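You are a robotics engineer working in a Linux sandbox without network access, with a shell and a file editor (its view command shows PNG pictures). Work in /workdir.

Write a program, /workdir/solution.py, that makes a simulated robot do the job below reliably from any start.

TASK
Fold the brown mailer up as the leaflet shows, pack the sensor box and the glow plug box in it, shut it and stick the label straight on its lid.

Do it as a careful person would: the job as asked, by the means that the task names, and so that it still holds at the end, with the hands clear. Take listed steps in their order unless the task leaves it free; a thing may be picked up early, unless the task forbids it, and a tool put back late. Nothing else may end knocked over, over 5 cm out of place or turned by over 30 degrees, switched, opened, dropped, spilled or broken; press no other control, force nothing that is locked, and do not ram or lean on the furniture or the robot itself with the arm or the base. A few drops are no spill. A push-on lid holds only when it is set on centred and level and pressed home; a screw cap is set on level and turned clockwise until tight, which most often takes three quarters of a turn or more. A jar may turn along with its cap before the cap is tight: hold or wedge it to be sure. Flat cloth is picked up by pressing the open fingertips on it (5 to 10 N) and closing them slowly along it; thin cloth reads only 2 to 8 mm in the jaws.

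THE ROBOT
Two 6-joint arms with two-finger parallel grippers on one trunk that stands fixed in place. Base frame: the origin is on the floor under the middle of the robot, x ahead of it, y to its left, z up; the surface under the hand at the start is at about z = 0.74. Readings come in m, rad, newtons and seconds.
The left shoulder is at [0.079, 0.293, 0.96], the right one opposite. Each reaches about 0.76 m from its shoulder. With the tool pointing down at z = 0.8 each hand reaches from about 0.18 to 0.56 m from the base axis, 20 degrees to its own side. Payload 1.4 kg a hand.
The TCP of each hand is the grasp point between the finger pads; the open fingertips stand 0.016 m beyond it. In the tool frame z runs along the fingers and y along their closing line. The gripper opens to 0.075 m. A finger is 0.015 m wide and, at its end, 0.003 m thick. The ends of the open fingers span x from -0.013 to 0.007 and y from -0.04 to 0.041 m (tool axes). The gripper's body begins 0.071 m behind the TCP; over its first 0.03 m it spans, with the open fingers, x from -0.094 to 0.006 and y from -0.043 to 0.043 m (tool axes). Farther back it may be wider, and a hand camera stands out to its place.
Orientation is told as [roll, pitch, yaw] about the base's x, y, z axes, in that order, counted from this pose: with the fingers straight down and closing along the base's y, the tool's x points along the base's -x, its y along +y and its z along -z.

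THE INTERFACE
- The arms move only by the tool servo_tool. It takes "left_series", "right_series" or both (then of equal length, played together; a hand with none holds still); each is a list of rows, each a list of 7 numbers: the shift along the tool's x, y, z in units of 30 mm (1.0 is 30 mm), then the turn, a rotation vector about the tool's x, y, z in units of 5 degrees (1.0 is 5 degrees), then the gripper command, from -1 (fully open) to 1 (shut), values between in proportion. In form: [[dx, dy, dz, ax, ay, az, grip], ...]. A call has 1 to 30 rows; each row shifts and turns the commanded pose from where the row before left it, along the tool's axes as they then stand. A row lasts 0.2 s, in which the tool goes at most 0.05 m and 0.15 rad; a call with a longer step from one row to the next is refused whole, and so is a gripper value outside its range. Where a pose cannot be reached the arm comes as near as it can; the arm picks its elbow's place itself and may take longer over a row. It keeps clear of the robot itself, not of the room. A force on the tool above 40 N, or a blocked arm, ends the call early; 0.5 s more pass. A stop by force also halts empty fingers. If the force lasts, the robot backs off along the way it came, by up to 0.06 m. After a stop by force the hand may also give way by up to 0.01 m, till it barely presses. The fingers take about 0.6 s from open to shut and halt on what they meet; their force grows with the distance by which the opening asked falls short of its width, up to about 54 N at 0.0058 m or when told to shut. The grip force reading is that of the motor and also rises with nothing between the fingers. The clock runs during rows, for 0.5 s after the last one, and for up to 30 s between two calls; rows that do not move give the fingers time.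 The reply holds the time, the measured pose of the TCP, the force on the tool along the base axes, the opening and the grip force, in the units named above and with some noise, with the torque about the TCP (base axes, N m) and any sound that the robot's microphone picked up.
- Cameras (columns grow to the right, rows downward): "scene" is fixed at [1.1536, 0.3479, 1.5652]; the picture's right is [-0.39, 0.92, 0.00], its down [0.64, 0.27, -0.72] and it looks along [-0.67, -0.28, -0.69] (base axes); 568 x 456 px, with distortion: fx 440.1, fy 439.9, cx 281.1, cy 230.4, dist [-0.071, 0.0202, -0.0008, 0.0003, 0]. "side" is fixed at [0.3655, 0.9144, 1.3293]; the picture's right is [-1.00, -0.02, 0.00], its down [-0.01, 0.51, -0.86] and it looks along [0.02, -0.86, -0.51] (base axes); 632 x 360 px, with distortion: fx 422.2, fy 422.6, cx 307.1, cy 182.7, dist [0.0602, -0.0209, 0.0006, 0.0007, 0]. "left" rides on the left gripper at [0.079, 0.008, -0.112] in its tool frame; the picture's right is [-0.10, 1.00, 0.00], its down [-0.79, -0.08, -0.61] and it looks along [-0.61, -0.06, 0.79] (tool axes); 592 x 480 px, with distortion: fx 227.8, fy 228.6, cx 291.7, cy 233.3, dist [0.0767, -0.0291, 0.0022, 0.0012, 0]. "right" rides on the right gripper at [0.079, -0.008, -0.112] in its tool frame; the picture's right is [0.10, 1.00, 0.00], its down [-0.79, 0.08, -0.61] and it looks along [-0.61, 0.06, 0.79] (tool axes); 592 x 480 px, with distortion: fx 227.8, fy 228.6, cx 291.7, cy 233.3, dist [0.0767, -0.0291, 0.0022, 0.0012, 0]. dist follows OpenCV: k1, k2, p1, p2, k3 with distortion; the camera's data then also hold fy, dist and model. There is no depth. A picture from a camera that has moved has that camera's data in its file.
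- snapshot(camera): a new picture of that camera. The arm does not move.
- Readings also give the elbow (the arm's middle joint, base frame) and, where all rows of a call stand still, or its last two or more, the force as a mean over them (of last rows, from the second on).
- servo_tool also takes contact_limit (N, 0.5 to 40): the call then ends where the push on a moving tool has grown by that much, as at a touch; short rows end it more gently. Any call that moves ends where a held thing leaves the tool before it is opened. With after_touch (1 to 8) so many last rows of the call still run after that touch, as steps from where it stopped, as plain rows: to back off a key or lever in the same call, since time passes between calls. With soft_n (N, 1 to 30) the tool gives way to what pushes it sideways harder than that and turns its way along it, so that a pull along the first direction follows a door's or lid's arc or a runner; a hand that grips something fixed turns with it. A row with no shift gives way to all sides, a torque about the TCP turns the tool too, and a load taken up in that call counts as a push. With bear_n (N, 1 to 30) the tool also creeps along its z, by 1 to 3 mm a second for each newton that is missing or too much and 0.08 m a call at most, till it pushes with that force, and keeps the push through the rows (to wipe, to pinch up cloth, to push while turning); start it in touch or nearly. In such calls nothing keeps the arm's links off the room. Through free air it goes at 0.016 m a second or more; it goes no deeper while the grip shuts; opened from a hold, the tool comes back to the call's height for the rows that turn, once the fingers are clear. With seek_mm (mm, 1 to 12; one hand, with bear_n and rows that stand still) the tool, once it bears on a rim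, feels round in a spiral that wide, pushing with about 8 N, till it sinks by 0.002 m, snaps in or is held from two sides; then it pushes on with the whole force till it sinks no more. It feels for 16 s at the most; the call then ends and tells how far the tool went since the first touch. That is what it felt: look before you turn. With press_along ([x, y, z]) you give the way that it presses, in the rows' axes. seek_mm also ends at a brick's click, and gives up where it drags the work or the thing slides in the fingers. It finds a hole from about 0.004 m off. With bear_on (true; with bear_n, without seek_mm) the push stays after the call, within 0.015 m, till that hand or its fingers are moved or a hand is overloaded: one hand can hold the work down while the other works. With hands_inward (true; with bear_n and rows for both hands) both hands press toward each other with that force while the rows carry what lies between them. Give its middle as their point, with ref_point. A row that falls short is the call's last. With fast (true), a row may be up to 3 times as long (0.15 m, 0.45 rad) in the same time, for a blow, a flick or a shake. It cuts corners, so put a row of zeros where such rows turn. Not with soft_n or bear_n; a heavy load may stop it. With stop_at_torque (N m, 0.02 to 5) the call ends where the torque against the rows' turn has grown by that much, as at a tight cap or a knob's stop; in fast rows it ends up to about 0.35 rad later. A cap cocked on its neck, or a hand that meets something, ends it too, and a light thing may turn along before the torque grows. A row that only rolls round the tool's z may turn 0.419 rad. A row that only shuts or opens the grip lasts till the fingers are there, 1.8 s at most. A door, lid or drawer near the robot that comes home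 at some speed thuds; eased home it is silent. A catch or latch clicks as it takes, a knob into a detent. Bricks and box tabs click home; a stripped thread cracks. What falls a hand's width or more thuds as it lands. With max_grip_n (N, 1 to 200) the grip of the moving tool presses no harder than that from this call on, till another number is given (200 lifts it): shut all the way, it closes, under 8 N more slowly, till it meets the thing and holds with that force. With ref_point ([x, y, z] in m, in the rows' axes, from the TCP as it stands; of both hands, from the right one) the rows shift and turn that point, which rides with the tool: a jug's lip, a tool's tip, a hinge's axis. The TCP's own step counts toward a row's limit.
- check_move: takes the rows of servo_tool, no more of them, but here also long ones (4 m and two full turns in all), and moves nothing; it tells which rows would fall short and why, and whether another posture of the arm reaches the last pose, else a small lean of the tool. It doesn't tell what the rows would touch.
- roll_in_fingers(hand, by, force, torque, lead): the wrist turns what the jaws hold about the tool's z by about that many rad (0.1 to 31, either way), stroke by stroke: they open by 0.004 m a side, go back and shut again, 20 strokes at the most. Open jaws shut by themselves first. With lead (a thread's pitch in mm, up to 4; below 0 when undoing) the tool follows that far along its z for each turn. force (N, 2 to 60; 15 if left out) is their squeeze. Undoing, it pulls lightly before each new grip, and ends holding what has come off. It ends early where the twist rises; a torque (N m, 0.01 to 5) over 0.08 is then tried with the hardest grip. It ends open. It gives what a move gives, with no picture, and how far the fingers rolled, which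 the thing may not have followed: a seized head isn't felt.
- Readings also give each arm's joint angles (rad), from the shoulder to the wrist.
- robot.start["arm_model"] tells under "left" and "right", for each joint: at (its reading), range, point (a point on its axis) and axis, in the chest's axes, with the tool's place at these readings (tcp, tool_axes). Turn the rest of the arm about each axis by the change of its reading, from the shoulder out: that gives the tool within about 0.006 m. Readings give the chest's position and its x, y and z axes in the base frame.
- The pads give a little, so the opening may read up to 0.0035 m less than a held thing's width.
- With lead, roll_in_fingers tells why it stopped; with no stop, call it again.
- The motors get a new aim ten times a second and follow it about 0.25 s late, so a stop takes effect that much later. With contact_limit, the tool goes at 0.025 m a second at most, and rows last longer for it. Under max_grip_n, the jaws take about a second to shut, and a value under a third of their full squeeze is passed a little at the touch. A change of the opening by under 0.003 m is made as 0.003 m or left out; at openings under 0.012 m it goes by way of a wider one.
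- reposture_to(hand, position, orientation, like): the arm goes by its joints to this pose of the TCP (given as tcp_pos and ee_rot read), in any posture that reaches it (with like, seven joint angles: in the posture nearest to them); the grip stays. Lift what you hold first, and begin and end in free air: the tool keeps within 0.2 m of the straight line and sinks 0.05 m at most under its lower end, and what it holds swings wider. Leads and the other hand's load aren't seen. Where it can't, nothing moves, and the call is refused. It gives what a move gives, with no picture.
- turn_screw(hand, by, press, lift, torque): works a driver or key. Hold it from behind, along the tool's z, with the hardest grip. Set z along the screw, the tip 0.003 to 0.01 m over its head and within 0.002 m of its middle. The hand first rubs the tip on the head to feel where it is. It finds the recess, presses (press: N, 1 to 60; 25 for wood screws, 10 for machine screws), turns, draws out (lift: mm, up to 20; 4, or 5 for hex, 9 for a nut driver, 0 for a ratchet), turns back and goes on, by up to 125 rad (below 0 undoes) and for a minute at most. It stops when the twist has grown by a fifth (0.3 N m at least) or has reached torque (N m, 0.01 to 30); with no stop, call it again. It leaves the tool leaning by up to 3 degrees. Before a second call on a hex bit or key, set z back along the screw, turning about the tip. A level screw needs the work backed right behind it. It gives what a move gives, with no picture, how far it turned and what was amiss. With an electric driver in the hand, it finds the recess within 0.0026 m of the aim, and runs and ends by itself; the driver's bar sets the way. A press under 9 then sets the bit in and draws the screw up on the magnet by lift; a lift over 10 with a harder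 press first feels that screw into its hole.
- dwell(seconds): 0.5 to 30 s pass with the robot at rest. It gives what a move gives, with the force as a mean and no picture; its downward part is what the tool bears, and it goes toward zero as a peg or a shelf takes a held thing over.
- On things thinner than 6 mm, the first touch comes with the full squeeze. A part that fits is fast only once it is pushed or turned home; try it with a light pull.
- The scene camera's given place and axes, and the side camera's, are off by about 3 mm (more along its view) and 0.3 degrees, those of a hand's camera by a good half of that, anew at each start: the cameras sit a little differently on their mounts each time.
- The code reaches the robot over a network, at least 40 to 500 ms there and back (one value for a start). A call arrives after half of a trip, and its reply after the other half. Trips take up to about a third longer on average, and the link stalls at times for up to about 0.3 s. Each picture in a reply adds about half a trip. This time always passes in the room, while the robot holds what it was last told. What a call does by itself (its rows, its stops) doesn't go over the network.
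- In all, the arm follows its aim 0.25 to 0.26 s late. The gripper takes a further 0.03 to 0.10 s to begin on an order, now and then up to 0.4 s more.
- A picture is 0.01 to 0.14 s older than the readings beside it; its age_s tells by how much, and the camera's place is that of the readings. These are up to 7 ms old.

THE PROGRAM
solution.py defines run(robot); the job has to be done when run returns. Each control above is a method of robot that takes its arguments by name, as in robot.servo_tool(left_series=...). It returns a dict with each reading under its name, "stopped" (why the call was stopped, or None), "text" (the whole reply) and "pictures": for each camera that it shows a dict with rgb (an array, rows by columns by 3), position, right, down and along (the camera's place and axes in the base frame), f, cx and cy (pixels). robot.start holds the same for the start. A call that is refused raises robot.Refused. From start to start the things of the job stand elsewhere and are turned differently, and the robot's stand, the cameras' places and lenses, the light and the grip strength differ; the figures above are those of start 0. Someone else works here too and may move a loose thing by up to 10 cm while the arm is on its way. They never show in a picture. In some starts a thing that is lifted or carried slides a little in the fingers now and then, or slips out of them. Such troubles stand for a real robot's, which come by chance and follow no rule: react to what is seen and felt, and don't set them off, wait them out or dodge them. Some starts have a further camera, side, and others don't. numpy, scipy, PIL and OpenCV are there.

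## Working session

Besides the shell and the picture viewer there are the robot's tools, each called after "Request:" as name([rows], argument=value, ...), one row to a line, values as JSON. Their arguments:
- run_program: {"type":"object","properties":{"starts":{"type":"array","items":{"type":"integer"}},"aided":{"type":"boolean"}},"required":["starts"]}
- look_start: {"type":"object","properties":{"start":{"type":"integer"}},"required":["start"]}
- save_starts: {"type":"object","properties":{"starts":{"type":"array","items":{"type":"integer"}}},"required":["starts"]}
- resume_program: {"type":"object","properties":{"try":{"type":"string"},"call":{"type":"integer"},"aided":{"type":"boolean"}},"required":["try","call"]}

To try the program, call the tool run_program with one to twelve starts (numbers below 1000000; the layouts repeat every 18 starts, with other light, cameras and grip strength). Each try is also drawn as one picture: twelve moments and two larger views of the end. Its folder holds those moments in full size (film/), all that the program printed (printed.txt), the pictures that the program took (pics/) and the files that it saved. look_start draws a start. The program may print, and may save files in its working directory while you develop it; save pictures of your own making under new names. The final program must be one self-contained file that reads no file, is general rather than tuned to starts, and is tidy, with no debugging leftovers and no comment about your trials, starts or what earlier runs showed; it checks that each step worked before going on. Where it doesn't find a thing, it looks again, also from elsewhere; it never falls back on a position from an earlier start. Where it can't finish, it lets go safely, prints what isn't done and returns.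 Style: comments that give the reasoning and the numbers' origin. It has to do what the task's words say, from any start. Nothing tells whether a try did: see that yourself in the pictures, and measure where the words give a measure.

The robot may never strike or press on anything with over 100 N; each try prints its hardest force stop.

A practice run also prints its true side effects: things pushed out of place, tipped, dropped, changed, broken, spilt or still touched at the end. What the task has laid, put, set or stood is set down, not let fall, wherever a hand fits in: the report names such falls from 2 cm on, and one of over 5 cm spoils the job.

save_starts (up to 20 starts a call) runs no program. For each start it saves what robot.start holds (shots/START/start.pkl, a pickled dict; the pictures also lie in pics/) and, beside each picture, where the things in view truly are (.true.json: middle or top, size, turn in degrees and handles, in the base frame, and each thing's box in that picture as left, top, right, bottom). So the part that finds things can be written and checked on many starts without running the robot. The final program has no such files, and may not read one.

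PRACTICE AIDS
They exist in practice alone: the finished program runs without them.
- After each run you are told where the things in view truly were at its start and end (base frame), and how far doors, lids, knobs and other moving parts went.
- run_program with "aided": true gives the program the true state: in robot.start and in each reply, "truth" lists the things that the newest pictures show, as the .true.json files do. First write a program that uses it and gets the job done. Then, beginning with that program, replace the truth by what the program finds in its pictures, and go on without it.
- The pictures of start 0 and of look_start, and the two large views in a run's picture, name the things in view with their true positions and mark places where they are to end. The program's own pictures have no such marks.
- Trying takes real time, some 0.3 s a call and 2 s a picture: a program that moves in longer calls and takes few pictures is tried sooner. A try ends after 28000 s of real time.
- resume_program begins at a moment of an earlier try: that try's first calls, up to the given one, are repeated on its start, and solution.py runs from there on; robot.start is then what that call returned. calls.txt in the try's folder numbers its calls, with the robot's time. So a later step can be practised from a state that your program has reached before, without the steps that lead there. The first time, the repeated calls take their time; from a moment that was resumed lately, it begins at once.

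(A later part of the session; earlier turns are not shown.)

```bash
cd /workdir && cat src/10_base.py src/20_kin.py src/25_shape.py src/30_mailer.py
```

```text
import cv2
import numpy as np
from scipy.ndimage import map_coordinates
from scipy.spatial.transform import Rotation

HANDS = ("left", "right")
OTHER = {"left": "right", "right": "left"}
TABLE = 0.740                      # height of the table top, from the robot's description
X, Y, Z = np.eye(3)
DOWN = np.diag([-1.0, 1.0, -1.0])  # tool axes at roll = pitch = yaw = 0
rad, deg = np.radians, np.degrees


class Failed(Exception):
    """A step could not be done; the text says which."""


class Blocked(Failed):
    """No free way was found for an arm."""


# ------------------------------------------------------------------ geometry

def unit(v):
    v = np.asarray(v, float)
    return v / np.maximum(np.linalg.norm(v, axis=-1, keepdims=True), 1e-12)


def turn(w):
    """Rotation matrix of a rotation vector."""
    return cv2.Rodrigues(np.asarray(w, float))[0]


def turn_of(R):
    """Rotation vector of a rotation matrix."""
    return Rotation.from_matrix(R).as_rotvec()


def pose(p=(0, 0, 0), R=None):
    T = np.eye(4)
    T[:3, 3] = p
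    if R is not None:
        T[:3, :3] = R
    return T


def about(point, w):
    """The rigid motion that turns by the rotation vector w about a point."""
    R = turn(w)
    return pose(point - R @ point, R)


def inverse(T):
    return pose(-T[:3, :3].T @ T[:3, 3], T[:3, :3].T)


def apply(T, P):
    return np.asarray(P, float) @ T[:3, :3].T + T[:3, 3]


def shifted(T, d):
    return pose(T[:3, 3] + d, T[:3, :3])


def between(A, B, t):
    """The pose a share t of the way from A to B."""
    R = A[:3, :3] @ turn(t * turn_of(A[:3, :3].T @ B[:3, :3]))
    return pose(A[:3, 3] + t * (B[:3, 3] - A[:3, 3]), R)


def gap(A, B):
    """Distance and angle between two poses."""
    return np.linalg.norm(A[:3, 3] - B[:3, 3]), np.linalg.norm(turn_of(A[:3, :3].T @ B[:3, :3]))


def heading(a):
    return np.array([np.cos(a), np.sin(a), 0.0])


def wrap(a, period=2 * np.pi):
    return (a + period / 2) % period - period / 2


def mm(*v):
    return np.array(v, float) / 1000


# ------------------------------------------------------------------ kinematics

JOINTS = [0, 1, 3, 4, 5, 6]        # the third of the seven listed joints is fixed
TIP = pose([0, 0, 0.016])          # fingertips in the tool frame; all hand poses below are of this point
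LINK_KG = np.array([0, 1.2, 0.8, 0.4, 0.35, 0.8])   # rough masses, only to give the sag its shape

# What separates an arm's readings from where it truly is, with the spread expected of each term:
# joint zero errors, tilt and shift of the arm's foot, sag of joints 2 to 5 per N m of gravity
# load, and the seat of the hand camera (turn, shift).
ARM_SPREAD = np.r_[[0.012, 0.025, 0.03, 0.045, 0.03, 0.03], [0.02, 0.02, 0.001], [0.005] * 3,
                   [0.001, 0.003, 0.015, 0.015], [0.004] * 3, [0.0018] * 3]
NO_ERROR = np.zeros(len(ARM_SPREAD))


class Chain:
    """One arm as a chain of six turning joints, from robot.start["arm_model"].

    Joint angles and poses may come in stacks, so that many can be judged at once.
    """

    def __init__(self, model, chest):
        self.at = np.array(model["at"])[JOINTS]
        self.range = np.array(model["range"])[JOINTS]
        self.point = np.array(model["point"])[JOINTS] + chest
        self.axis = unit(np.array(model["axis"])[JOINTS])
        self.skew = np.cross(np.eye(3), self.axis[:, None])
        axes = Rotation.from_matrix(np.array(model["tool_axes"]).T).as_matrix()
        self.tool = pose(np.array(model["tcp"]) + chest, axes) @ TIP
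        self.rest_load = self.load(self.at)
        # With the upper arm upright and all else level and ahead, the links' lengths can be read off.
        T, points, _ = self.links(rad([0, 0, 90, 0, 90, 0]))
        self.mirror = np.array([1, np.sign(self.axis[0, 2]), 1])
        self.shoulder, self.upper, self.fore = points[1] - points[0], points[2] - points[1], points[3] - points[2]
        self.wrist = points[4, 0] - points[3, 0]
        self.hub = apply(inverse(T), points[3] + self.wrist * X)     # where the last two axes cross

    def links(self, q):
        """Fingertip pose, and a point and the direction of each joint's axis."""
        a = (q - self.at)[..., None, None]
        steps = np.zeros(q.shape + (4, 4))
        steps[..., :3, :3] = np.eye(3) + np.sin(a) * self.skew + (1 - np.cos(a)) * (self.skew @ self.skew)
        steps[..., :3, 3] = self.point - (steps[..., :3, :3] @ self.point[..., None])[..., 0]
        steps[..., 3, 3] = 1
        for i in range(1, 6):
            steps[..., i, :, :] = steps[..., i - 1, :, :] @ steps[..., i, :, :]
        R = steps[..., :3, :3]
        points = (R @ self.point[..., None])[..., 0] + steps[..., :3, 3]
        return steps[..., 5, :, :] @ self.tool, points, (R @ self.axis[..., None])[..., 0]

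    def load(self, q):
        """Gravity's torque on each joint."""
        T, points, axes = self.links(q)
        centres = np.vstack([points[1:], apply(T, [-0.044, 0, -0.135])])
        moment = np.cumsum((LINK_KG[:, None] * centres)[::-1], 0)[::-1]
        lever = moment - np.cumsum(LINK_KG[::-1])[::-1, None] * points
        return 9.8 * (axes[:, 1] * lever[:, 0] - axes[:, 0] * lever[:, 1])

    def offsets(self, q, error):
        sag = np.r_[0, error[12:16], 0] * (self.load(q) - self.rest_load)
        return error[:6] + sag

    def foot(self, error):
        return shifted(about(self.point[0], error[6:9]), error[9:12])

    def tip(self, q, error=None):
        """Fingertip pose at joint readings q: as read, or the true one if the errors are given."""
        if error is None:
            return self.links(q)[0]
        return self.foot(error) @ self.links(q + self.offsets(q, error))[0]

    def jacobian(self, q):
        T, points, axes = self.links(q)
        return np.vstack([np.cross(axes, T[:3, 3] - points).T, axes.T])

    def angles(self, T):
        """The joint angles of a faultless arm for a fingertip pose; NaN beyond its length."""
        hub = (T[..., :3, :3] @ self.hub + T[..., :3, 3] - self.point[0]) * self.mirror
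        x, z = T[..., :3, 0] * self.mirror, T[..., :3, 2] * self.mirror
        out = unit(hub * [1, 1, 0])
        pitch = wrap(np.arctan2(-z[..., 2], (z * out).sum(-1)) - np.pi / 2) + np.pi / 2
        r = (hub * out).sum(-1) - self.shoulder[0] - self.wrist * np.cos(pitch)
        h = hub[..., 2] - self.shoulder[2] + self.wrist * np.sin(pitch)
        a, b, c = np.linalg.norm(self.upper), np.linalg.norm(self.fore), np.hypot(r, h)
        cosine = (a * a + c * c - b * b) / (2 * a * c)
        lift = np.arctan2(r, h) - np.arccos(np.where(np.abs(cosine) < 0.995, cosine, np.nan))
        fore = np.arctan2(a * np.cos(lift) - h, r - a * np.sin(lift)) + np.arctan2(self.fore[2], self.fore[0])
        x0 = -out * np.sin(pitch)[..., None] - Z * np.cos(pitch)[..., None]
        return np.stack([np.arctan2(hub[..., 1], hub[..., 0]), lift, fore - lift + np.pi / 2, pitch - fore,
                         np.arccos((z * np.cross(Z, out)).sum(-1)),
                         np.arctan2((np.cross(x0, x) * z).sum(-1), (x0 * x).sum(-1))], -1)

    def solve(self, T, error):
        """The joint readings at which the fingertips truly have this pose."""
        q = self.angles(inverse(self.foot(error)) @ T)
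        return q - self.offsets(q - error[:6], error)

    def margin(self, q):
        """Radians left to the nearest joint end; negative for what cannot be reached."""
        return np.nan_to_num(np.minimum(q - self.range[:, 0], self.range[:, 1] - q).min(-1), nan=-1.0)


# ------------------------------------------------------------------ the robot's shape

def _hand_balls():
    """Balls (x, y, z, radius in mm, from the fingertips) that fill a hand with its fingers shut.

    The outline was measured in pictures that one hand took of the other.
    """
    balls = [(2, 0, -5, 5), (-1, 0, -17, 9), (-1, 0, -33, 12), (-20, 0, -33, 10), (-38, 0, -50, 11)]
    balls += [(x, y, -55, 13) for x in (-1, -20) for y in (-7, 7)]                       # fingers
    balls += [(x, y, -83, 17) for x in (-80, -55, -28, -3) for y in (-31, -10, 10, 31)]  # slide plate
    balls += [(x, y, -66, 10) for x in (-86, -65) for y in (-14, 14)] + [(-82, 0, -110, 17)]
    balls += [(-44, 0, z, 31) for z in (-120, -145, -170)]                               # wrist
    balls += [(x, 0, -137, 7) for x in (0, 20, 40, 60)] + [(86, 0, -136, 19)]            # camera on its stalk
    return np.array(balls, float) / 1000


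HAND_BALLS = _hand_balls()
FINGER_BALLS = 9


def block(frame, low, high):
    """An obstacle: a box between two corners in a frame."""
    return inverse(frame), np.array(low, float), np.array(high, float)


BEAM = block(np.eye(4), [-0.08, -0.435, 0.807], [0.163, 0.435, 0.857])     # the trunk's cross beam


def arm_balls(chain, q, width):
    """Centres and radii of balls that fill an arm from the elbow on, at true joint angles q."""
    T, points, axes = chain.links(q)
    fingers, spread = HAND_BALLS[:FINGER_BALLS], np.array([0, width / 2, 0, 0])
    hand = np.vstack([fingers + spread, fingers - spread, HAND_BALLS[FINGER_BALLS:]])
    hub = T[..., :3, :3] @ chain.hub + T[..., :3, 3]
    elbow, wrist, out = points[..., 2, :], points[..., 3, :], unit(points[..., 4, :] - hub)
    arm = [elbow + t * (wrist - elbow) for t in np.linspace(0, 1, 9)]
    arm += [hub + out * d for d in (0, 0.03, 0.055)] + [(hub + wrist) / 2]
    centres = hand[:, :3] @ np.swapaxes(T[..., :3, :3], -1, -2) + T[..., None, :3, 3]
    return np.concatenate([centres, np.stack(arm, -2)], -2), np.r_[hand[:, 3], [0.034] * len(arm)]


def apart(a, b):
    """The gap between two sets of balls."""
    distance = np.linalg.norm(a[0][..., :, None, :] - b[0][..., None, :, :], axis=-1)
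    return (distance - a[1][:, None] - b[1]).min((-1, -2))


def clearance(balls, blocks):
    """The gap between a set of balls and the nearest of some obstacles."""
    least = np.ones(balls[0].shape[:-2])
    for back, low, high in blocks:
        centres = apply(back, balls[0])
        outside = np.maximum(low - centres, centres - high)
        distance = np.linalg.norm(np.maximum(outside, 0), axis=-1) + np.minimum(outside.max(-1), 0)
        least = np.minimum(least, (distance - balls[1]).min(-1))
    return least


# ------------------------------------------------------------------ the mailer's shape
# Measured on rectified pictures of the flat blank, in mm. The mailer's frame has its origin under
# the middle of the floor panel, x along the front wall to the right and y toward the lid.

CARD = 0.0028                      # thickness
SIDE_X, TOP_X, INNER_X, END_X = 93.4, 160.2, 167.1, 231.5   # creases and end of a side wall
EAR_X, EAR_END, WING_X = 90.0, 139.5, 82.0
WALL_Y, LID_Y, TUCK_Y, TUCK_END, FRONT_END = 54.0, 121.0, 225.2, 286.0, 120.3


def _panels():
    """name: (parent, point on the crease, crease axis, outline)."""
    def whole(half):
        return half + [(-x, y) for x, y in half[::-1]]

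    corner = [(57 + 20 * np.cos(a), 265.8 + 20 * np.sin(a)) for a in rad([0, 22, 45, 68, 90])]
    ear = [(EAR_X, 58), (EAR_END, 59), (EAR_END, 102), (116, 117), (EAR_X, 118)]
    panels = {
        "floor": (None, (0, 0), X, whole([(SIDE_X, -WALL_Y), (SIDE_X, WALL_Y)])),
        "front": ("floor", (0, -WALL_Y), -X,
                  whole([(0.1, -109.5), (8, -112.5), (11, -FRONT_END), (EAR_X, -FRONT_END), (EAR_X, -WALL_Y)])),
        "back": ("floor", (0, WALL_Y), X, whole([(EAR_X, WALL_Y), (EAR_X, LID_Y)])),
        "lid": ("back", (0, LID_Y), X, whole([(WING_X, LID_Y), (WING_X, TUCK_Y)])),
        "tuck": ("lid", (0, TUCK_Y), X, whole([(77, TUCK_Y)] + corner)),
    }
    sided = {
        "front ear": ("front", EAR_X, [(x, -y) for x, y in ear]),
        "back ear": ("back", EAR_X, ear),
        "wing": ("lid", WING_X, [(WING_X, 123.5), (95, 125.5), (105, 131), (120, 143.6), (EAR_END, 167.5),
                                 (EAR_END, 198), (WING_X, 219.3)]),
        "outer": ("floor", SIDE_X, [(SIDE_X, -55.2), (TOP_X, -55.2), (TOP_X, 55.2), (SIDE_X, 55.2)]),
        "top": ("outer", TOP_X, [(TOP_X, -51.5), (INNER_X, -51.3), (INNER_X, 51.3), (TOP_X, 51.5)]),
        "inner": ("top", INNER_X, [(INNER_X, -51.3), (END_X, -48), (END_X, 48), (INNER_X, 51.3)]),
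    }
    for side, s in (("left", -1), ("right", 1)):
        for name, (parent, x, outline) in sided.items():
            parent = parent if parent in panels else f"{side} {parent}"
            panels[f"{side} {name}"] = (parent, (s * x, 0), -s * Y, [(s * a, b) for a, b in outline])
    return {name: (parent, mm(*point, CARD * 500), axis, np.array(outline) / 1000)
            for name, (parent, point, axis, outline) in panels.items()}


PANELS = _panels()
NAMES = list(PANELS)
CREASES = NAMES[1:]
SIDE = {"left": -1, "right": 1}    # sign of x in the mailer's frame


def _rim(step=0.006):
    """Points along every panel's outline: panel number, place and outward normal, all unfolded."""
    owner, place, normal = [], [], []
    for k, name in enumerate(NAMES):
        outline = PANELS[name][3]
        way = np.sign(cv2.contourArea(outline.astype(np.float32), oriented=True))
        for a, b in zip(outline, np.roll(outline, -1, 0)):
            n = int(round(np.linalg.norm(b - a) / step))
            for t in (np.arange(n) + 0.5) / max(n, 1):
                owner.append(k)
                place.append([*(a + t * (b - a)), CARD / 2])
                normal.append(way * unit([b[1] - a[1], a[0] - b[0], 0]))
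    return np.array(owner), np.array(place), np.array(normal)


RIM_OWNER, RIM_PLACE, RIM_NORMAL = _rim()


def panel_poses(state):
    """Where each panel's unfolded coordinates lie. state: x, y, yaw, then the creases' angles."""
    poses = {"floor": pose([state[0], state[1], TABLE], turn(Z * state[2]))}
    for name, angle in zip(CREASES, state[3:]):
        parent, point, axis, _ = PANELS[name]
        poses[name] = poses[parent] @ about(point, axis * angle)
    return poses


def panel_blocks(state, names=NAMES):
    poses = panel_poses(state)
    return [block(poses[name], [*PANELS[name][3].min(0), 0], [*PANELS[name][3].max(0), CARD]) for name in names]


def fine_outline(name, step=0.02):
    """A panel's outline with enough points to bend with a lens's distortion."""
    outline = PANELS[name][3]
    return np.vstack([np.linspace(a, b, int(np.linalg.norm(b - a) / step) + 1, endpoint=False)
                      for a, b in zip(outline, np.roll(outline, -1, 0))])


OUTLINES = {name: fine_outline(name) for name in NAMES}
```

```bash
cd /workdir && cat dev/harness.py dev/bench.py dev/build.py dev/x8.py tmp/b2.py tmp/b1.py
```

```text
# ================= DEV HARNESS =================
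import pickle, base64, traceback, zlib
np.set_printoptions(precision=1,suppress=True,linewidth=200)
class Spy:
    def __init__(s,robot):
        s.r=robot; s.start=robot.start; s.n=0; s.log=[]; s.truth={}; s.last=robot.start; s.rig=None; s.tag=''
        s.note(robot.start)
    def note(s,r):
        for t in r.get('truth') or []: s.truth[t['name']]=t
    def __getattr__(s,name):
        f=getattr(s.r,name)
        def call(**kw):
            s.n+=1
            r=f(**kw)
            e=dict(n=s.n,name=name,kw=kw,tag=s.tag,r={k:v for k,v in r.items() if k not in('pictures','text','truth')})
            if name=='snapshot':
                c=kw['camera']; p=dict(r['pictures'][c]); p['rgb']=cv2.imencode('.png',np.asarray(p['rgb']))[1].tobytes(); e['pic']=p; e['truth']=r.get('truth'); s.note(r)
                e['q']={h:np.array(s.last[h+'_joint angles'])[JOINTS] for h in HANDS}; e['w']={h:s.last[h+'_gripper_width'] for h in HANDS}
            elif 'time_s' in r:
                s.last=r
                x=[f'{k}: {v}' for k,v in r.items() if k not in s.start and 'allow' not in k and 'mean force' not in k and 'stops so far' not in k and not k.startswith('stopped in') and k not in('truth','pictures')]
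                if r['stopped'] or x: print(f'   [{s.n}] !!',r['stopped'] or '',*x)
                if STRICT and (r['stopped'] and 'force' in r['stopped'] or any('out of reach' in k for k in r)): s.log.append(e); raise RuntimeError('short')
            if s.rig is not None:
                e['x']=s.rig.tracker.x.copy(); e['qd']={h:s.rig.arms[h].q.copy() for h in HANDS}; e['lead']={h:s.rig.arms[h].lead.copy() for h in HANDS}; e['push']={h:s.rig.arms[h].push.copy() for h in HANDS}
                if name=='snapshot': e['cov']=s.rig.tracker.cov.astype('f8').copy()
            s.log.append(e)
            return r
        return call
SPY=None; CKPT={}; STRICT=True
def say(*a): print(f'[{SPY.n} t={SPY.last["time_s"]:.0f}]',*a)
def dump_state(g):
    d={k:v for k,v in g.__dict__.items() if k not in('robot','chains','arms','tracker','reading','fixed_cameras','film','show') and not callable(v)}
    return dict(n=SPY.n,x=g.tracker.x.copy(),cov=g.tracker.cov.copy(),arms={h:{k:(v.copy() if hasattr(v,'copy') else v) for k,v in a.__dict__.items() if k!='chain'} for h,a in g.arms.items()},
                model=SPY.model,chest=SPY.chest,cams=g.fixed_cameras,extra=pickle.loads(pickle.dumps(d)),reading={k:v for k,v in SPY.last.items() if k not in('pictures','truth')},truth=dict(SPY.truth))
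def ckpt(g,name):
    CKPT[name]=dump_state(g); SPY.tag=name; print(f'== ckpt {name} call {SPY.n} t={SPY.last["time_s"]:.0f}')
TRUE={n:'brown mailer '+{'front':'front wall','back':'back wall','tuck':'tuck flap'}.get(n,n).replace('outer','outer wall').replace('inner','inner wall').replace('top','wall top').replace('wing','lid wing') for n in CREASES}
def short(n): return ''.join(w[0] for w in n.split()).upper() if ' ' in n else n
def true_state():
    m=SPY.truth['brown mailer']; return np.r_[m['centre'][:2],rad(m['yaw']),[rad(SPY.truth.get(TRUE[n],{}).get('now',0)) for n in CREASES]]
LAST=np.zeros(3+len(CREASES))
def text(x,diff=False):
    keep=np.abs(x-LAST)>0.012 if diff else np.abs(x)>0.035
    t=(f'({x[0]*1000:.0f},{x[1]*1000:.0f},{deg(x[2]):.0f}) ' if not diff or np.abs((x-LAST)[:3]*[1,1,0.1]).max()>0.0015 else '')
    if diff:
        LAST[3:][keep[3:]]=x[3:][keep[3:]]
        if t: LAST[:3]=x[:3]
    return t+' '.join(f'{short(n)}={deg(a):.0f}' for n,a,k in zip(CREASES,x[3:],keep[3:]) if k)
def true_text():
    m=SPY.truth.get('brown mailer')
    return text(true_state(),True)+(f" TILT {m['tilt']} z {m['centre'][2]}" if m['tilt'] else '') if m else ''
def peek(g,*cams,tag=''):
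    old=SPY.tag; SPY.tag=tag or old
    for c in cams or ('scene',): SPY.snapshot(camera=c)
    SPY.tag=old; say(tag,'|',true_text())
def where(g,h,tag=''):
    M=inverse(g.tracker.frame); a=apply(M,g.tip(h)[:3,3])*1000; b=apply(M,g.goal(h)[:3,3])*1000
    say(tag,h,'at',a,'off',a-b,'F',M[:3,:3]@g.force(h),'w %.1f'%(g.width(h)*1000))
def run(robot):
    global SPY
    SPY=Spy(robot)
    st=pickle.loads(zlib.decompress(base64.b64decode(RESUME))) if RESUME else None
    if st:
        SPY.start=dict(st['reading']); SPY.start.update(arm_model=st['model'],pictures={c:None for c in st['cams']}); SPY.start['chest position']=st['chest']; SPY.n=st['n']; SPY.last=SPY.start; SPY.truth=st['truth']
    SPY.model=SPY.start['arm_model']; SPY.chest=SPY.start['chest position']
    g=make(SPY); SPY.rig=g
    if st:
        g.tracker.x=st['x']; g.tracker.cov=st['cov']; g.__dict__.update(st['extra'])
        for h in HANDS: g.arms[h].__dict__.update(st['arms'][h])
    try: experiment(g)
    except Exception: traceback.print_exc(limit=-4)
    ckpt(g,'end')
    pickle.dump(dict(log=SPY.log,ckpt=CKPT,model=SPY.model,chest=SPY.chest,start=None if st else robot.start),open('log.pkl','wb'))
class Aided(Job):
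    film=('scene',)
    def look(s,*cams):
        old=SPY.tag; SPY.tag='look'; views=[s.view(c) for c in cams or s.fixed_cameras+list(HANDS)]; SPY.tag=old
        x=true_state(); tr=s.tracker
        for n in ('sensor box','glow plug box'):
            t=SPY.truth[n]; h=np.array(t['size'])/2; s.things[n]=block(pose(t['centre'],turn(Z*rad(t['yaw']))),-h,h)
        t=SPY.truth['label']; s.things.setdefault('feeder',block(pose(t['centre'],turn(Z*rad(t['yaw']))),mm(-42,-62,-75),mm(105,62,12)))
        if np.linalg.norm(x[:2]-tr.x[:2])>0.003 or abs(wrap(x[2]-tr.x[2]))>rad(1.2): tr.expect_place(x[:3],0.001,rad(0.5))
        else: tr.loosen(0.001,rad(0.3))
        for n,a in zip(CREASES,x[3:]): tr.expect(n,deg(a),0.5)
        f=tr.update(views,(6,4,3,3)); say('look %.2f'%f,true_text(),'err',(tr.x[:2]-x[:2])*1000,'%.1f'%deg(tr.x[2]-x[2]))
    show=None
    def trace(s,label,az=None,el=None):
        if s.show is not None and label not in s.show: return
        M=s.tracker.frame[:3,:3].T; t=''
        for h in HANDS:
            if 0.01<np.abs(s.arms[h].push[:3]).max()!=HOLD_N: t+=f" {h[0]} off{-M@s.behind(h)*1000} F{M@s.arms[h].push[:3]} w{s.width(h)*1000:.0f}"
        if az is not None:
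            old=SPY.tag; SPY.tag=label
            for c in s.film: SPY.snapshot(camera=c)
            SPY.tag=old; t+=' | '+true_text()
        say(label,t.replace('[ ','[').replace('  ',' '))
def make(robot): return (Aided if AIDED else Job)(robot)
AIDED=True
def calibrate(g):
    tr=g.tracker; S=g.robot.start['pictures']
    v=g.view('scene',S['scene']); pl,sc=find_blank([v],tr); tr.expect_place(pl,0.01,0.05); tr.update([v])
    for h in HANDS: tr.update([g.view(h,S[h])],(30,20,12,8,5,3,3))
    fits=[]
    for h in HANDS:
        s=-SIDE[h]; g.park(OTHER[h])
        for d,a,lean,tw in [((0,0.04,0.15),180,0,0),((0.02,0.04,0.11),130,35,130),((0.0,0.07,0.12),80,20,160),((0.04,0.08,0.11),160,45,75),((-0.03,0.04,0.11),220,35,120),((0.0,0.12,0.10),170,25,-110)]:
            for t in np.linspace(0,1,8):
                c=np.r_[tr.x[:2]*(1-t)+t*np.array([0.36,s*0.12]),TABLE]; T=tool(c+np.array(d)*[1,s,1],heading(s*rad(a)),lean,heading(s*rad(tw))); q=g.chains[h].angles(T)
                if g.chains[h].margin(q)>0.2 and clearance(arm_balls(g.chains[h],q,0),[BEAM])>0.03: break
            g.reach(h,Aim(T,0)); fits.append(tr.update([g.view(h)]))
    g.park(h); say('cal',np.array(fits)*100,text(tr['mailer']),'true',true_text())
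"""My own rough bench model (from my measurements) with a robot-like interface, to try motions quickly."""
import os; os.environ['MUJOCO_GL']='disable'; os.environ['OPENBLAS_NUM_THREADS']='1'
from scipy.spatial import ConvexHull
import sys; sys.path.insert(0,'/workdir/dev')
import mujoco, pickle, copy
from lib import *
_D=pickle.load(open('/workdir/runs/005_start5/log.pkl','rb')); MODEL,CHEST=_D['model'],_D['chest']; del _D
def S(v): return ' '.join('%.6g'%x for x in np.ravel(v))
def Q(R): return S(Rotation.from_matrix(R).as_quat()[[3,0,1,2]])
def slab(rows,s): return np.array([(x,s*y,z) for z,x0,x1,t in rows for x in (x0,x1) for y in (0,t)])/1000
BOXES={'sensor box':((75,42,21),0.06,'0.1 0.6 0.2 1'),'glow plug box':((115,30,19),0.05,'0.1 0.2 0.8 1')}
def xml(place,boxes,P):
    A=[];B=[];ACT=[];EQ=[]
    def mesh(name,V,extra): A.append(f'<mesh name="{name}" vertex="{S(V)}"/>'); return f'<geom type="mesh" mesh="{name}" {extra}/>'
    def panel(n):
        par,pt,ax,o=PANELS[n]; o=o.copy(); k=n.replace(' ','_')
        if n=='front': o=np.array([(-90,-54),(90,-54),(90,-120.3),(-90,-120.3)])/1000
        if 'outer' in n: o[:,1]*=0.995
        if 0: o=np.array([(a,b) for a in (o[:,0].min(),o[:,0].max()) for b in (o[:,1].min(),o[:,1].max())])
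        V=np.vstack([np.c_[o,np.full(len(o),z)] for z in (0.0001,CARD-0.0001)])
        s=f'<body name="{k}" '+(f'pos="{place[0]} {place[1]} {TABLE}" quat="{Q(turn(Z*place[2]))}"><freejoint name="mailer"/>' if n=='floor' else '>')
        if n!='floor':
            L=np.ptp(o@ax[:2]) if 'wing' not in n else 0.096
            s+=f'<joint name="{k}" pos="{S(pt)}" axis="{S(ax)}" range="-1.22 3.3" stiffness="{P["k"]*L*10}" damping="{0.03*L*2}" armature="0.00005" frictionloss="0.01" solreffriction="0.004 1" solimpfriction="0.99 0.999 0.001"/>'
        ex=f'class="card" density="{P["rho"]}"'
        if len(o)==4 and 'inner' not in n and 'top' not in n: c=(V.max(0)+V.min(0))/2; s+=f'<geom type="box" pos="{S(c)}" size="{S(np.ptp(V,axis=0)/2)}" {ex}/>'
        else: s+=mesh(k,V,ex)
        return s+''.join(panel(m) for m in NAMES if PANELS[m][0]==n)+'</body>'
    B.append(panel('floor'))
    for n,(x,y,a) in boxes.items():
        sz,kg,c=BOXES[n]; B.append(f'<body name="{n}" pos="{x} {y} {TABLE+sz[2]/2000}" quat="{Q(turn(Z*a))}"><freejoint/><geom type="box" size="{S(np.array(sz)/2000)}" mass="{kg}" rgba="{c}" contype="1" conaffinity="7" friction="0.4"/></body>')
    for i,h in enumerate(HANDS):
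        ch=Chain(MODEL[h],np.array(CHEST)); T,pts,axs=ch.links(ch.at); s=''; cc=f'class="arm" contype="{2<<i}" conaffinity="{7-(2<<i)}"'
        hub=pts[4]+axs[4]*((apply(T,[-0.044,0,0])-pts[4])@axs[4]); cm=np.vstack([pts[1:],apply(T,[-0.044,0,-0.135])])
        for j in range(6):
            s+=f'<body name="{h}{j}" gravcomp="1"><inertial pos="{S(cm[j])}" mass="{max(LINK_KG[j],0.2)}" diaginertia="0.001 0.001 0.001"/><joint name="{h}{j}" pos="{S(pts[j])}" axis="{S(axs[j])}" ref="{ch.at[j]}" range="{S(ch.range[j])}" frictionloss="{LAG[j]*STIFFNESS[j]*P["jf"]}" solreffriction="0.004 1" solimpfriction="0.99 0.999 0.001" armature="{0.03 if j<3 else 0.005}"/>'
            if j==1: s+=f'<geom type="capsule" fromto="{S(pts[1])} {S(pts[2])}" size="0.035" {cc}/>'
            if j==2: s+=f'<geom type="capsule" fromto="{S(pts[2])} {S(pts[3])}" size="0.033" {cc}/>'
            if j==3: s+=f'<geom type="capsule" fromto="{S(pts[3])} {S(hub+unit(pts[4]-hub)*0.05)}" size="0.03" {cc}/>'
            if j==4: s+=f'<geom type="capsule" fromto="{S(hub)} {S(hub+unit(pts[4]-hub)*0.055)}" size="0.032" {cc}/>'
            ACT.append(f'<position joint="{h}{j}" kp="{P["ks"]/(1/STIFFNESS[j]+FLEX[j])}" kv="{7 if j<3 else 1.0}"/>')
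        s+=f'<body name="{h}tip" pos="{S(T[:3,3])}" quat="{Q(T[:3,:3])}" gravcomp="1">'
        s+=f'<geom type="box" pos="-0.04 0 -0.087" size="0.054 0.045 0.015" mass="0.001" {cc}/><geom type="capsule" fromto="-0.044 0 -0.12 -0.044 0 -0.175" size="0.031" mass="0.001" {cc}/>'
        s+=f'<geom type="capsule" fromto="-0.02 0 -0.137 0.08 0 -0.137" size="0.006" mass="0.001" {cc}/><geom type="box" pos="0.088 0 -0.136" size="0.014 0.014 0.014" mass="0.001" {cc}/>'
        for sg,n in ((1,'a'),(-1,'b')):
            s+=f'<body name="{h}{n}" gravcomp="1"><joint name="{h}{n}" type="slide" axis="0 {sg} 0" range="0 0.0376" armature="0.3" damping="20"/>'
            s+=mesh(f'{h}{n}1',slab([(0,-4,7,2.8),(-3,-6,8,3.6),(-16,-10,9,7.5),(-50,-12,12,17),(-72,-12,13,21)],sg),f'mass="0.02" {cc}')
            s+=mesh(f'{h}{n}2',slab([(-15,-9,0,7),(-33,-30,0,11),(-50,-49,0,17),(-72,-70,0,21)],sg),f'mass="0.02" {cc}')
            s+=mesh(f'{h}{n}3',slab([(-56,-55,-50,18),(-62,-94,-50,20),(-72,-94,-50,21)],sg),f'mass="0.02" {cc}')+'</body>'
        B.append(s+'</body>'*7); EQ.append(f'<joint joint1="{h}a" joint2="{h}b" solref="0.004 1" solimp="0.99 0.999 0.001"/>')
        ACT.append(f'<position joint="{h}a" kp="37000" kv="100" forcerange="-108 108"/>')
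    return f'''<mujoco><compiler angle="radian"/><option timestep="0.002" integrator="implicitfast" cone="elliptic" impratio="10"><flag multiccd="enable"/></option>
<visual><global offwidth="900" offheight="700"/><headlight ambient=".45 .45 .45" diffuse=".5 .5 .5" specular="0 0 0"/></visual>
<default><geom solref="0.004 1" solimp="0.97 0.995 0.0005"/><default class="card"><geom rgba=".8 .6 .35 1" friction="{P["mc"]}" contype="1" conaffinity="7"/></default>
<default class="arm"><geom rgba=".35 .35 .38 1" friction="{P["mf"]}"/></default></default><asset>{"".join(A)}</asset>
<worldbody><light pos="1 0.6 2" dir="-0.6 -0.5 -1" diffuse=".3 .3 .3" directional="true" castshadow="false"/><geom name="table" type="plane" pos="0 0 {TABLE}" size="1 1 .1" rgba=".8 .8 .78 1" friction="{P["mt"]}" priority="1" contype="1" conaffinity="7"/>
<geom name="beam" type="box" pos="{S((BEAM[1]+BEAM[2])/2)}" size="{S((BEAM[2]-BEAM[1])/2)}" rgba=".3 .3 .3 .4" contype="1" conaffinity="7"/>{"".join(B)}</worldbody>
<equality>{"".join(EQ)}</equality><actuator>{"".join(ACT)}</actuator></mujoco>'''
PAR=dict(k=0.15,rho=170,mt=0.4,mc=0.4,mf=0.6,jf=0.9,ks=1.0,share=0.55)
class Bench:
    Refused=RuntimeError
    def __init__(s,place=(0.37,0,-90),angles={},boxes={},**P):
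        s.P={**PAR,**P}; s.m=m=mujoco.MjModel.from_xml_string(xml((place[0],place[1],rad(place[2])),boxes,s.P)); s.d=d=mujoco.MjData(m); s.boxes=list(boxes); s.boxes0=boxes
        s.ch={h:Chain(MODEL[h],np.array(CHEST)) for h in HANDS}; s.ad={h:m.joint(h+'0').qposadr[0] for h in HANDS}
        s.cj=np.array([m.joint(n.replace(' ','_')).qposadr[0] for n in CREASES]); s.ci=np.array([m.joint(n.replace(' ','_')).id for n in CREASES]); s.k0=m.jnt_stiffness[s.ci].copy()
        for n,a in angles.items():
            for k,c in enumerate(CREASES):
                if c==n or c.endswith(' '+n): d.qpos[s.cj[k]]=rad(a)
        m.qpos_spring[s.cj]=d.qpos[s.cj]; s.peak=0; m.dof_frictionloss[m.jnt_dofadr[s.ci]]=s.k0*rad(0.7)
        s.cmd={};s.aim={};s.w={};s.wt={}; s.locked=set(); s.n=0; s.film=[]; s.ren=None; s.hits={}
        for i,h in enumerate(HANDS):
            q=s.ch[h].angles(tool([0.32,-SIDE[h]*0.3,0.98],-X)); d.qpos[s.ad[h]:][:8]=[*q,0.0375,0.0375]; s.aim[h]=q; s.cmd[h]=s.ch[h].tip(q)@inverse(TIP); s.w[h]=s.wt[h]=0.075; d.ctrl[7*i:7*i+7]=[*q,0.0375]
        s.latch(); s.wait(0.3); s.start=s.read(); s.start.update({'arm_model':MODEL,'chest position':CHEST,'pictures':{}})
    def latch(s):
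        for side in HANDS:
            k=[CREASES.index(f'{side} {n}') for n in ('outer','top','inner')]
            if side in s.locked: continue
            e=apply(inverse(s.body('floor'))@s.body(side+'_inner'),mm(SIDE[side]*END_X,0,1.4))
            if abs(e[0])>0.0845 and e[2]<0.007 and s.d.qpos[s.cj[k[1]]]+s.d.qpos[s.cj[k[2]]]>2.8:
                s.locked.add(side); s.m.qpos_spring[s.cj[k]]=np.pi/2; s.m.jnt_stiffness[s.ci[k]]=8; s.click=True
    def crease(s):
        free=s.m.jnt_stiffness[s.ci]<5; a=s.d.qpos[s.cj]; r=s.m.qpos_spring[s.cj]; y=rad(10); k=s.P['share']
        lo=k*(a-y); hi=k*(a+y); r=np.where(a>0,np.maximum(r,lo),np.minimum(r,hi))
        r=r+(a>0)*np.maximum((k+0.1)*(a-y)-r,0)*0.01/13+(a<0)*np.minimum((k+0.1)*(a+y)-r,0)*0.01/13
        r=np.where(r>0,np.minimum(r,np.maximum(a+1.2*y,0)),np.maximum(r,np.minimum(a-1.2*y,0)))
        s.m.qpos_spring[s.cj[free]]=r[free]
    def body(s,n): b=s.d.body(n); return pose(b.xpos,b.xmat.reshape(3,3))
    def tick(s):
        m,d=s.m,s.d
        for i,h in enumerate(HANDS):
            d.ctrl[7*i:7*i+6]+=0.1*(s.aim[h]-d.ctrl[7*i:7*i+6]); s.w[h]+=np.clip(s.wt[h]-s.w[h],-0.00125,0.00125); d.ctrl[7*i+6]=s.w[h]/2
        mujoco.mj_step(m,d,5)
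        a=d.qpos[s.cj]; s.crease()
        if a.max()>1.3: s.latch()
    def wait(s,t):
        for _ in range(int(t*100)): s.tick()
    def read(s):
        r={'time_s':s.d.time,'stopped':None,'text':'','pictures':{}}
        for i,h in enumerate(HANDS):
            q=s.d.qpos[s.ad[h]:][:6].copy(); q=q+(s.d.ctrl[7*i:7*i+6]-q)*FLEX/(1/STIFFNESS+FLEX); r[h+'_joint angles']=list(np.insert(q,2,0)); r[h+'_gripper_width']=2*s.d.qpos[s.ad[h]+6]
            r[h+'_contact_force']=-np.linalg.lstsq(s.ch[h].jacobian(q).T,s.d.actuator_force[7*i:7*i+6],rcond=None)[0][:3]
        return r
    def servo_tool(s,max_grip_n=None,contact_limit=None,**kw):
        s.n+=1; rows={h:kw[h+'_series'] for h in HANDS if h+'_series' in kw}; short={}; s.click=False
        for k in range(len(next(iter(rows.values())))):
            new={}
            for h,R in rows.items():
                r=np.array(R[k]); assert np.linalg.norm(r[:3])*0.03<=0.0501 and np.linalg.norm(r[3:6])*rad(5)<=0.1501,('long row',r)
                s.cmd[h]=s.cmd[h]@pose(r[:3]*0.03,turn(r[3:6]*rad(5))); q=s.ch[h].angles(s.cmd[h]@TIP); miss=-s.ch[h].margin(q); q=s.aim[h] if miss>0.5 else np.clip(q,*s.ch[h].range.T); new[h]=(s.aim[h],q)
                if miss>0.004: short[h+' hand out of reach']=miss
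                s.wt[h]=(1-r[6])/2*0.075-(0.006 if r[6]>0.999 else 0)
                if max_grip_n: s.m.actuator_forcerange[7*HANDS.index(h)+6,0]=-2*min(54,max_grip_n)
            for t in range(20):
                for h,(a,b) in new.items(): s.aim[h]=a+(b-a)*(t+1)/20
                s.tick()
            s.note()
        s.wait(0.7); s.note(); r={**s.read(),**short}
        if s.click: r['sound']='click'
        return r
    def dwell(s,seconds): s.wait(seconds); return s.read()
    def contacts(s,least=0.3):
        out={}; f=np.zeros(6)
        for i,c in enumerate(s.d.contact):
            mujoco.mj_contactForce(s.m,s.d,i,f); n=tuple(s.m.geom(g).name or s.m.body(s.m.geom_bodyid[g]).name for g in c.geom); out[n]=out.get(n,0)+f[0]
        return {k:v for k,v in out.items() if v>least}
    def note(s):
        for k,v in s.contacts().items():
            if any(n[-1].isdigit() or n.endswith('tip') for n in k) or 'beam' in k or (k[0][:-1] in HANDS and k[1][:-1] in HANDS): s.hits[k]=max(s.hits.get(k,0),v)
    def state(s):
        T=s.body('floor'); return np.r_[T[:2,3],np.arctan2(T[1,0],T[0,0]),s.d.qpos[s.cj]]
    def text(s):
        x=s.state(); T=s.body('floor'); ab=lambda n:''.join(w[0] for w in n.split()).upper() if ' ' in n else n
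        return f'({x[0]*1000:.0f},{x[1]*1000:.0f},{deg(x[2]):.0f}) up {1000*(T[2,3]-TABLE):.0f} tilt {deg(np.arccos(min(1,T[2,2]))):.0f} '+' '.join(f'{ab(n)}={deg(a):.0f}' for n,a in zip(CREASES,x[3:]) if abs(a)>0.05)
    def shot(s,label='',az=0,el=30,span=0.44,size=(360,270)):
        m,d=s.m,s.d
        if s.ren is None:
            s.ren=[]; sph=unit(np.array([(np.cos(a)*np.cos(e),np.sin(a)*np.cos(e),np.sin(e)) for a in rad(np.arange(0,360,45)) for e in rad([-60,0,60])]))
                t,z=m.geom_type[g],m.geom_size[g]
                if t==7: i=m.geom_dataid[g]; V=m.mesh_vert[m.mesh_vertadr[i]:][:m.mesh_vertnum[i]].astype(float)
                elif t==6 and m.geom(g).name!='beam': V=np.array([(a,b,c) for a in(-1,1) for b in(-1,1) for c in(-1,1)])*z
                elif t==3 and m.body(m.geom_bodyid[g]).name[-1] not in '12': V=np.vstack([sph*z[0]+Z*z[1],sph*z[0]-Z*z[1]])
                else: continue
                H=ConvexHull(V); s.ren.append((g,V,H.simplices,H.equations[:,:3]))
        x=s.state(); a=x[2]+rad(90+az); f=np.r_[np.cos(rad(el))*heading(a)[:2],-np.sin(rad(el))]; r=heading(a-np.pi/2); R=np.array([r,np.cross(f,r),f]); w,h=size
        im=np.full((h,w,3),225,np.uint8); zb=np.full((h,w),9.0); c=np.array([x[0],x[1],0.815])
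        for g,V,F,N in s.ren:
            G=d.geom_xmat[g].reshape(3,3); P=(V@G.T+d.geom_xpos[g]-c)@R.T; uv=P[:,:2]*w/span+[w/2,h/2]; n=N@G.T@R.T; col=m.geom_rgba[g][2::-1]*255; bn=m.body(m.geom_bodyid[g]).name
            if 'ear' in bn or 'wing' in bn or bn=='tuck' or 'inner' in bn: col=col*[0.8,0.85,1.1]
            for t,nn in zip(F,n):
                if nn[2]>-1e-3: continue
                p=uv[t]; lo=np.maximum(np.floor(p.min(0)).astype(int),0); hi=np.minimum(np.ceil(p.max(0)).astype(int)+1,size)
                if (hi<=lo).any(): continue
                k=np.zeros((hi[1]-lo[1],hi[0]-lo[0]),np.uint8); cv2.fillConvexPoly(k,((p-lo)*8).astype(np.int32),1,shift=3)
                z=np.clip(P[t[0],2]-(nn[0]*(np.arange(lo[0],hi[0])[None]-p[0,0])+nn[1]*(np.arange(lo[1],hi[1])[:,None]-p[0,1]))*span/w/nn[2],P[t,2].min(),P[t,2].max())
                Zb=zb[lo[1]:hi[1],lo[0]:hi[0]]; ok=(k>0)&(z<Zb); Zb[ok]=z[ok]; im[lo[1]:hi[1],lo[0]:hi[0]][ok]=np.clip(col*(0.7+0.5*nn@unit([0.4,-0.7,-0.6])),0,255)
        im[np.abs(cv2.Laplacian(np.minimum(zb,1),cv2.CV_64F))>0.012]//=2; cv2.putText(im,label,(3,14),0,0.5,(0,0,255),1); s.film.append(im)
    def save(s): return dict(d=copy.copy(s.d),spring=s.m.qpos_spring.copy(),k=s.m.jnt_stiffness.copy(),fr=s.m.actuator_forcerange.copy(),py=copy.deepcopy((s.cmd,s.aim,s.w,s.wt,s.locked,s.peak)))
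    def load(s,st):
        s.d=copy.copy(st['d']); s.m.qpos_spring[:]=st['spring']; s.m.jnt_stiffness[:]=st['k']; s.m.actuator_forcerange[:]=st['fr']; s.cmd,s.aim,s.w,s.wt,s.locked,s.peak=copy.deepcopy(st['py'])
class BJob(Job):
    noise=0
    def look(s,*a,**k):
        x=s.robot.state(); s.tracker.x[:len(x)]=x+s.noise*np.r_[0.001,0.001,0.007,np.full(len(x)-3,0.03)]*np.random.randn(len(x))
    show=None
    def trace(s,label,az=None,el=30):
        if s.show is not None and label not in s.show: return
        b=s.robot; c={k:v for k,v in b.contacts().items() if any(n[:-1] in HANDS or n[:-3] in HANDS for n in k)}
        print(f'{label:9s} t={b.d.time:.0f}',b.text(),'|',' '.join(f'{k[0]}/{k[1]}:{v:.0f}' for k,v in c.items()).replace('right','R').replace('left','L'),'| hits '+' '.join(f'{k[0]}/{k[1]}:{v:.0f}' for k,v in b.hits.items()) if b.hits else ''); b.hits={}
        for a in ([] if az is None else np.atleast_1d(az)): b.shot(label,a,el)
def start(*a,**k):
    b=Bench(*a,**k); g=BJob(b); g.look(); return b,g
def keep(b,g,name): pickle.dump((b.save(),{h:{k:v for k,v in a.__dict__.items() if k!='chain'} for h,a in g.arms.items()},g.tracker.x,g.reading,b.P,b.boxes0),open(f'/workdir/tmp/bench_{name}.pkl','wb'))
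def again(name):
    st,arms,x,r,P,boxes=pickle.load(open(f'/workdir/tmp/bench_{name}.pkl','rb')); b,g=start(boxes=boxes,**P); b.load(st); g.tracker.x=x; g.reading=r
    for h in HANDS: g.arms[h].__dict__.update(arms[h])
    return b,g
import contextlib,traceback,time
@contextlib.contextmanager
def trial(b,cols=4):
    t0=time.time()
    try: yield
    except Exception: traceback.print_exc(limit=-3); b.shot('error',60)
    print('%.0fs calls %d'%(time.time()-t0,b.n))
    if b.film: grid(b.film,cols)
import sys,glob,pickle,base64,zlib
# build.py exp.py [run ckpt]   |  build.py final
src=''.join(open(f).read() for f in sorted(glob.glob('/workdir/src/*.py')))
if sys.argv[1]!='final':
    res=''
    if len(sys.argv)>2:
        st=pickle.load(open(f'/workdir/runs/{sys.argv[2]}/log.pkl','rb'))['ckpt'][sys.argv[3]]
        res=base64.b64encode(zlib.compress(pickle.dumps(st))).decode(); print('resume',sys.argv[2],'call',st['n'])
    src+=open('/workdir/dev/harness.py').read()+open(sys.argv[1]).read()+f'\nRESUME={res!r}\n'
compile(src,'solution.py','exec')
open('/workdir/solution.py','w').write(src)
def roll(g,side):
    first = roll_aim(side, 245, 5, 50, 0, 10, -15)
    g.go(side, first.moved(0.04 * Z)); g.arrive(side, first)
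    for k,part in enumerate(([(210, 5, 50, 0, 10,-20), (182, 22, 50, 0, 12,-20)], [(160, 55, 46, 0, 18,-15), (130, 85, 42, 10, 25,-10)], [(100, 95, 40, 50, 30,-5), (75, 98, 38, 60, 34,0)],
                 [(52, 90, 34, 62, 36,0)], [(46, 70, 22, 58, 34,0)], [(52, 52, 12, 52, 33,3)], [(60, 38, 6, 40, 32,5)], [(72, 25, 0, 28, 32,8)])):
        g.drive(side, g.placed([roll_aim(side, *p) for p in part]), tries=0)
        if k>4: g.trace("roll", 0)
def experiment(g):
    g.film=('right',); g.show=('righted',); g.park('right')
    g.hold_front('right'); g.look('left')
    for w in ('front','back'): g.fold_ear('right',w); g.look('right')
    ckpt(g,'ears'); g.right_wall('right','back'); g.look('right'); g.show=None
    ckpt(g,'righted'); g.film=('right','side')
    roll(g,'right'); ckpt(g,'open')
    g.move('right',g.placed([roll_aim('right',77,22,0,22,32,8)]))
    for w in (0.017,0.013,0.010,0): g.grip('right',w,max_grip_n=200 if w==0 else 14); say('w',g.width('right')*1000,g.reading.get('right_finger_force')); g.trace('pinch',0)
    ckpt(g,'pinch')
    here = Aim(g.goal('right'), 0.035); g.move('right', [here, backed(here, 0.06)]); g.trace('free',0)
import sys; sys.path.insert(0,'/workdir/dev')
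from bench import *
ckpt=lambda *a:None; say=print
exec(open('/workdir/dev/x8.py').read())
b,g=start((0.402,0.098,-91),{'front':87,'back':86,'lid':-10,'tuck':18,'inner':16,'ear':-12})
with trial(b): experiment(g)
import sys; sys.path.insert(0,'/workdir/dev')
from bench import *
b,g=start((0.415,0.065,-26),{'front':15,'tuck':19})
g.show=('peak','free','held','gripped','at ear')
with trial(b):
    g.raise_back('left'); g.look(); keep(b,g,'back'); g.raise_front('right'); g.look(); keep(b,g,'front')
    g.carry(np.array([0.405,0.10,rad(-90)])); g.look(); keep(b,g,'turned')
    for h in HANDS: g.stroke(h,'inner'); g.look(); g.park(h)
    keep(b,g,'inner'); g.hold_floor('right'); g.trace('held',100); g.look()
    for w in ('front','back'): g.fold_ear('right',w); g.look()
    keep(b,g,'ears'); g.show=None; b.film=[]; g.roll_wall('right')
```

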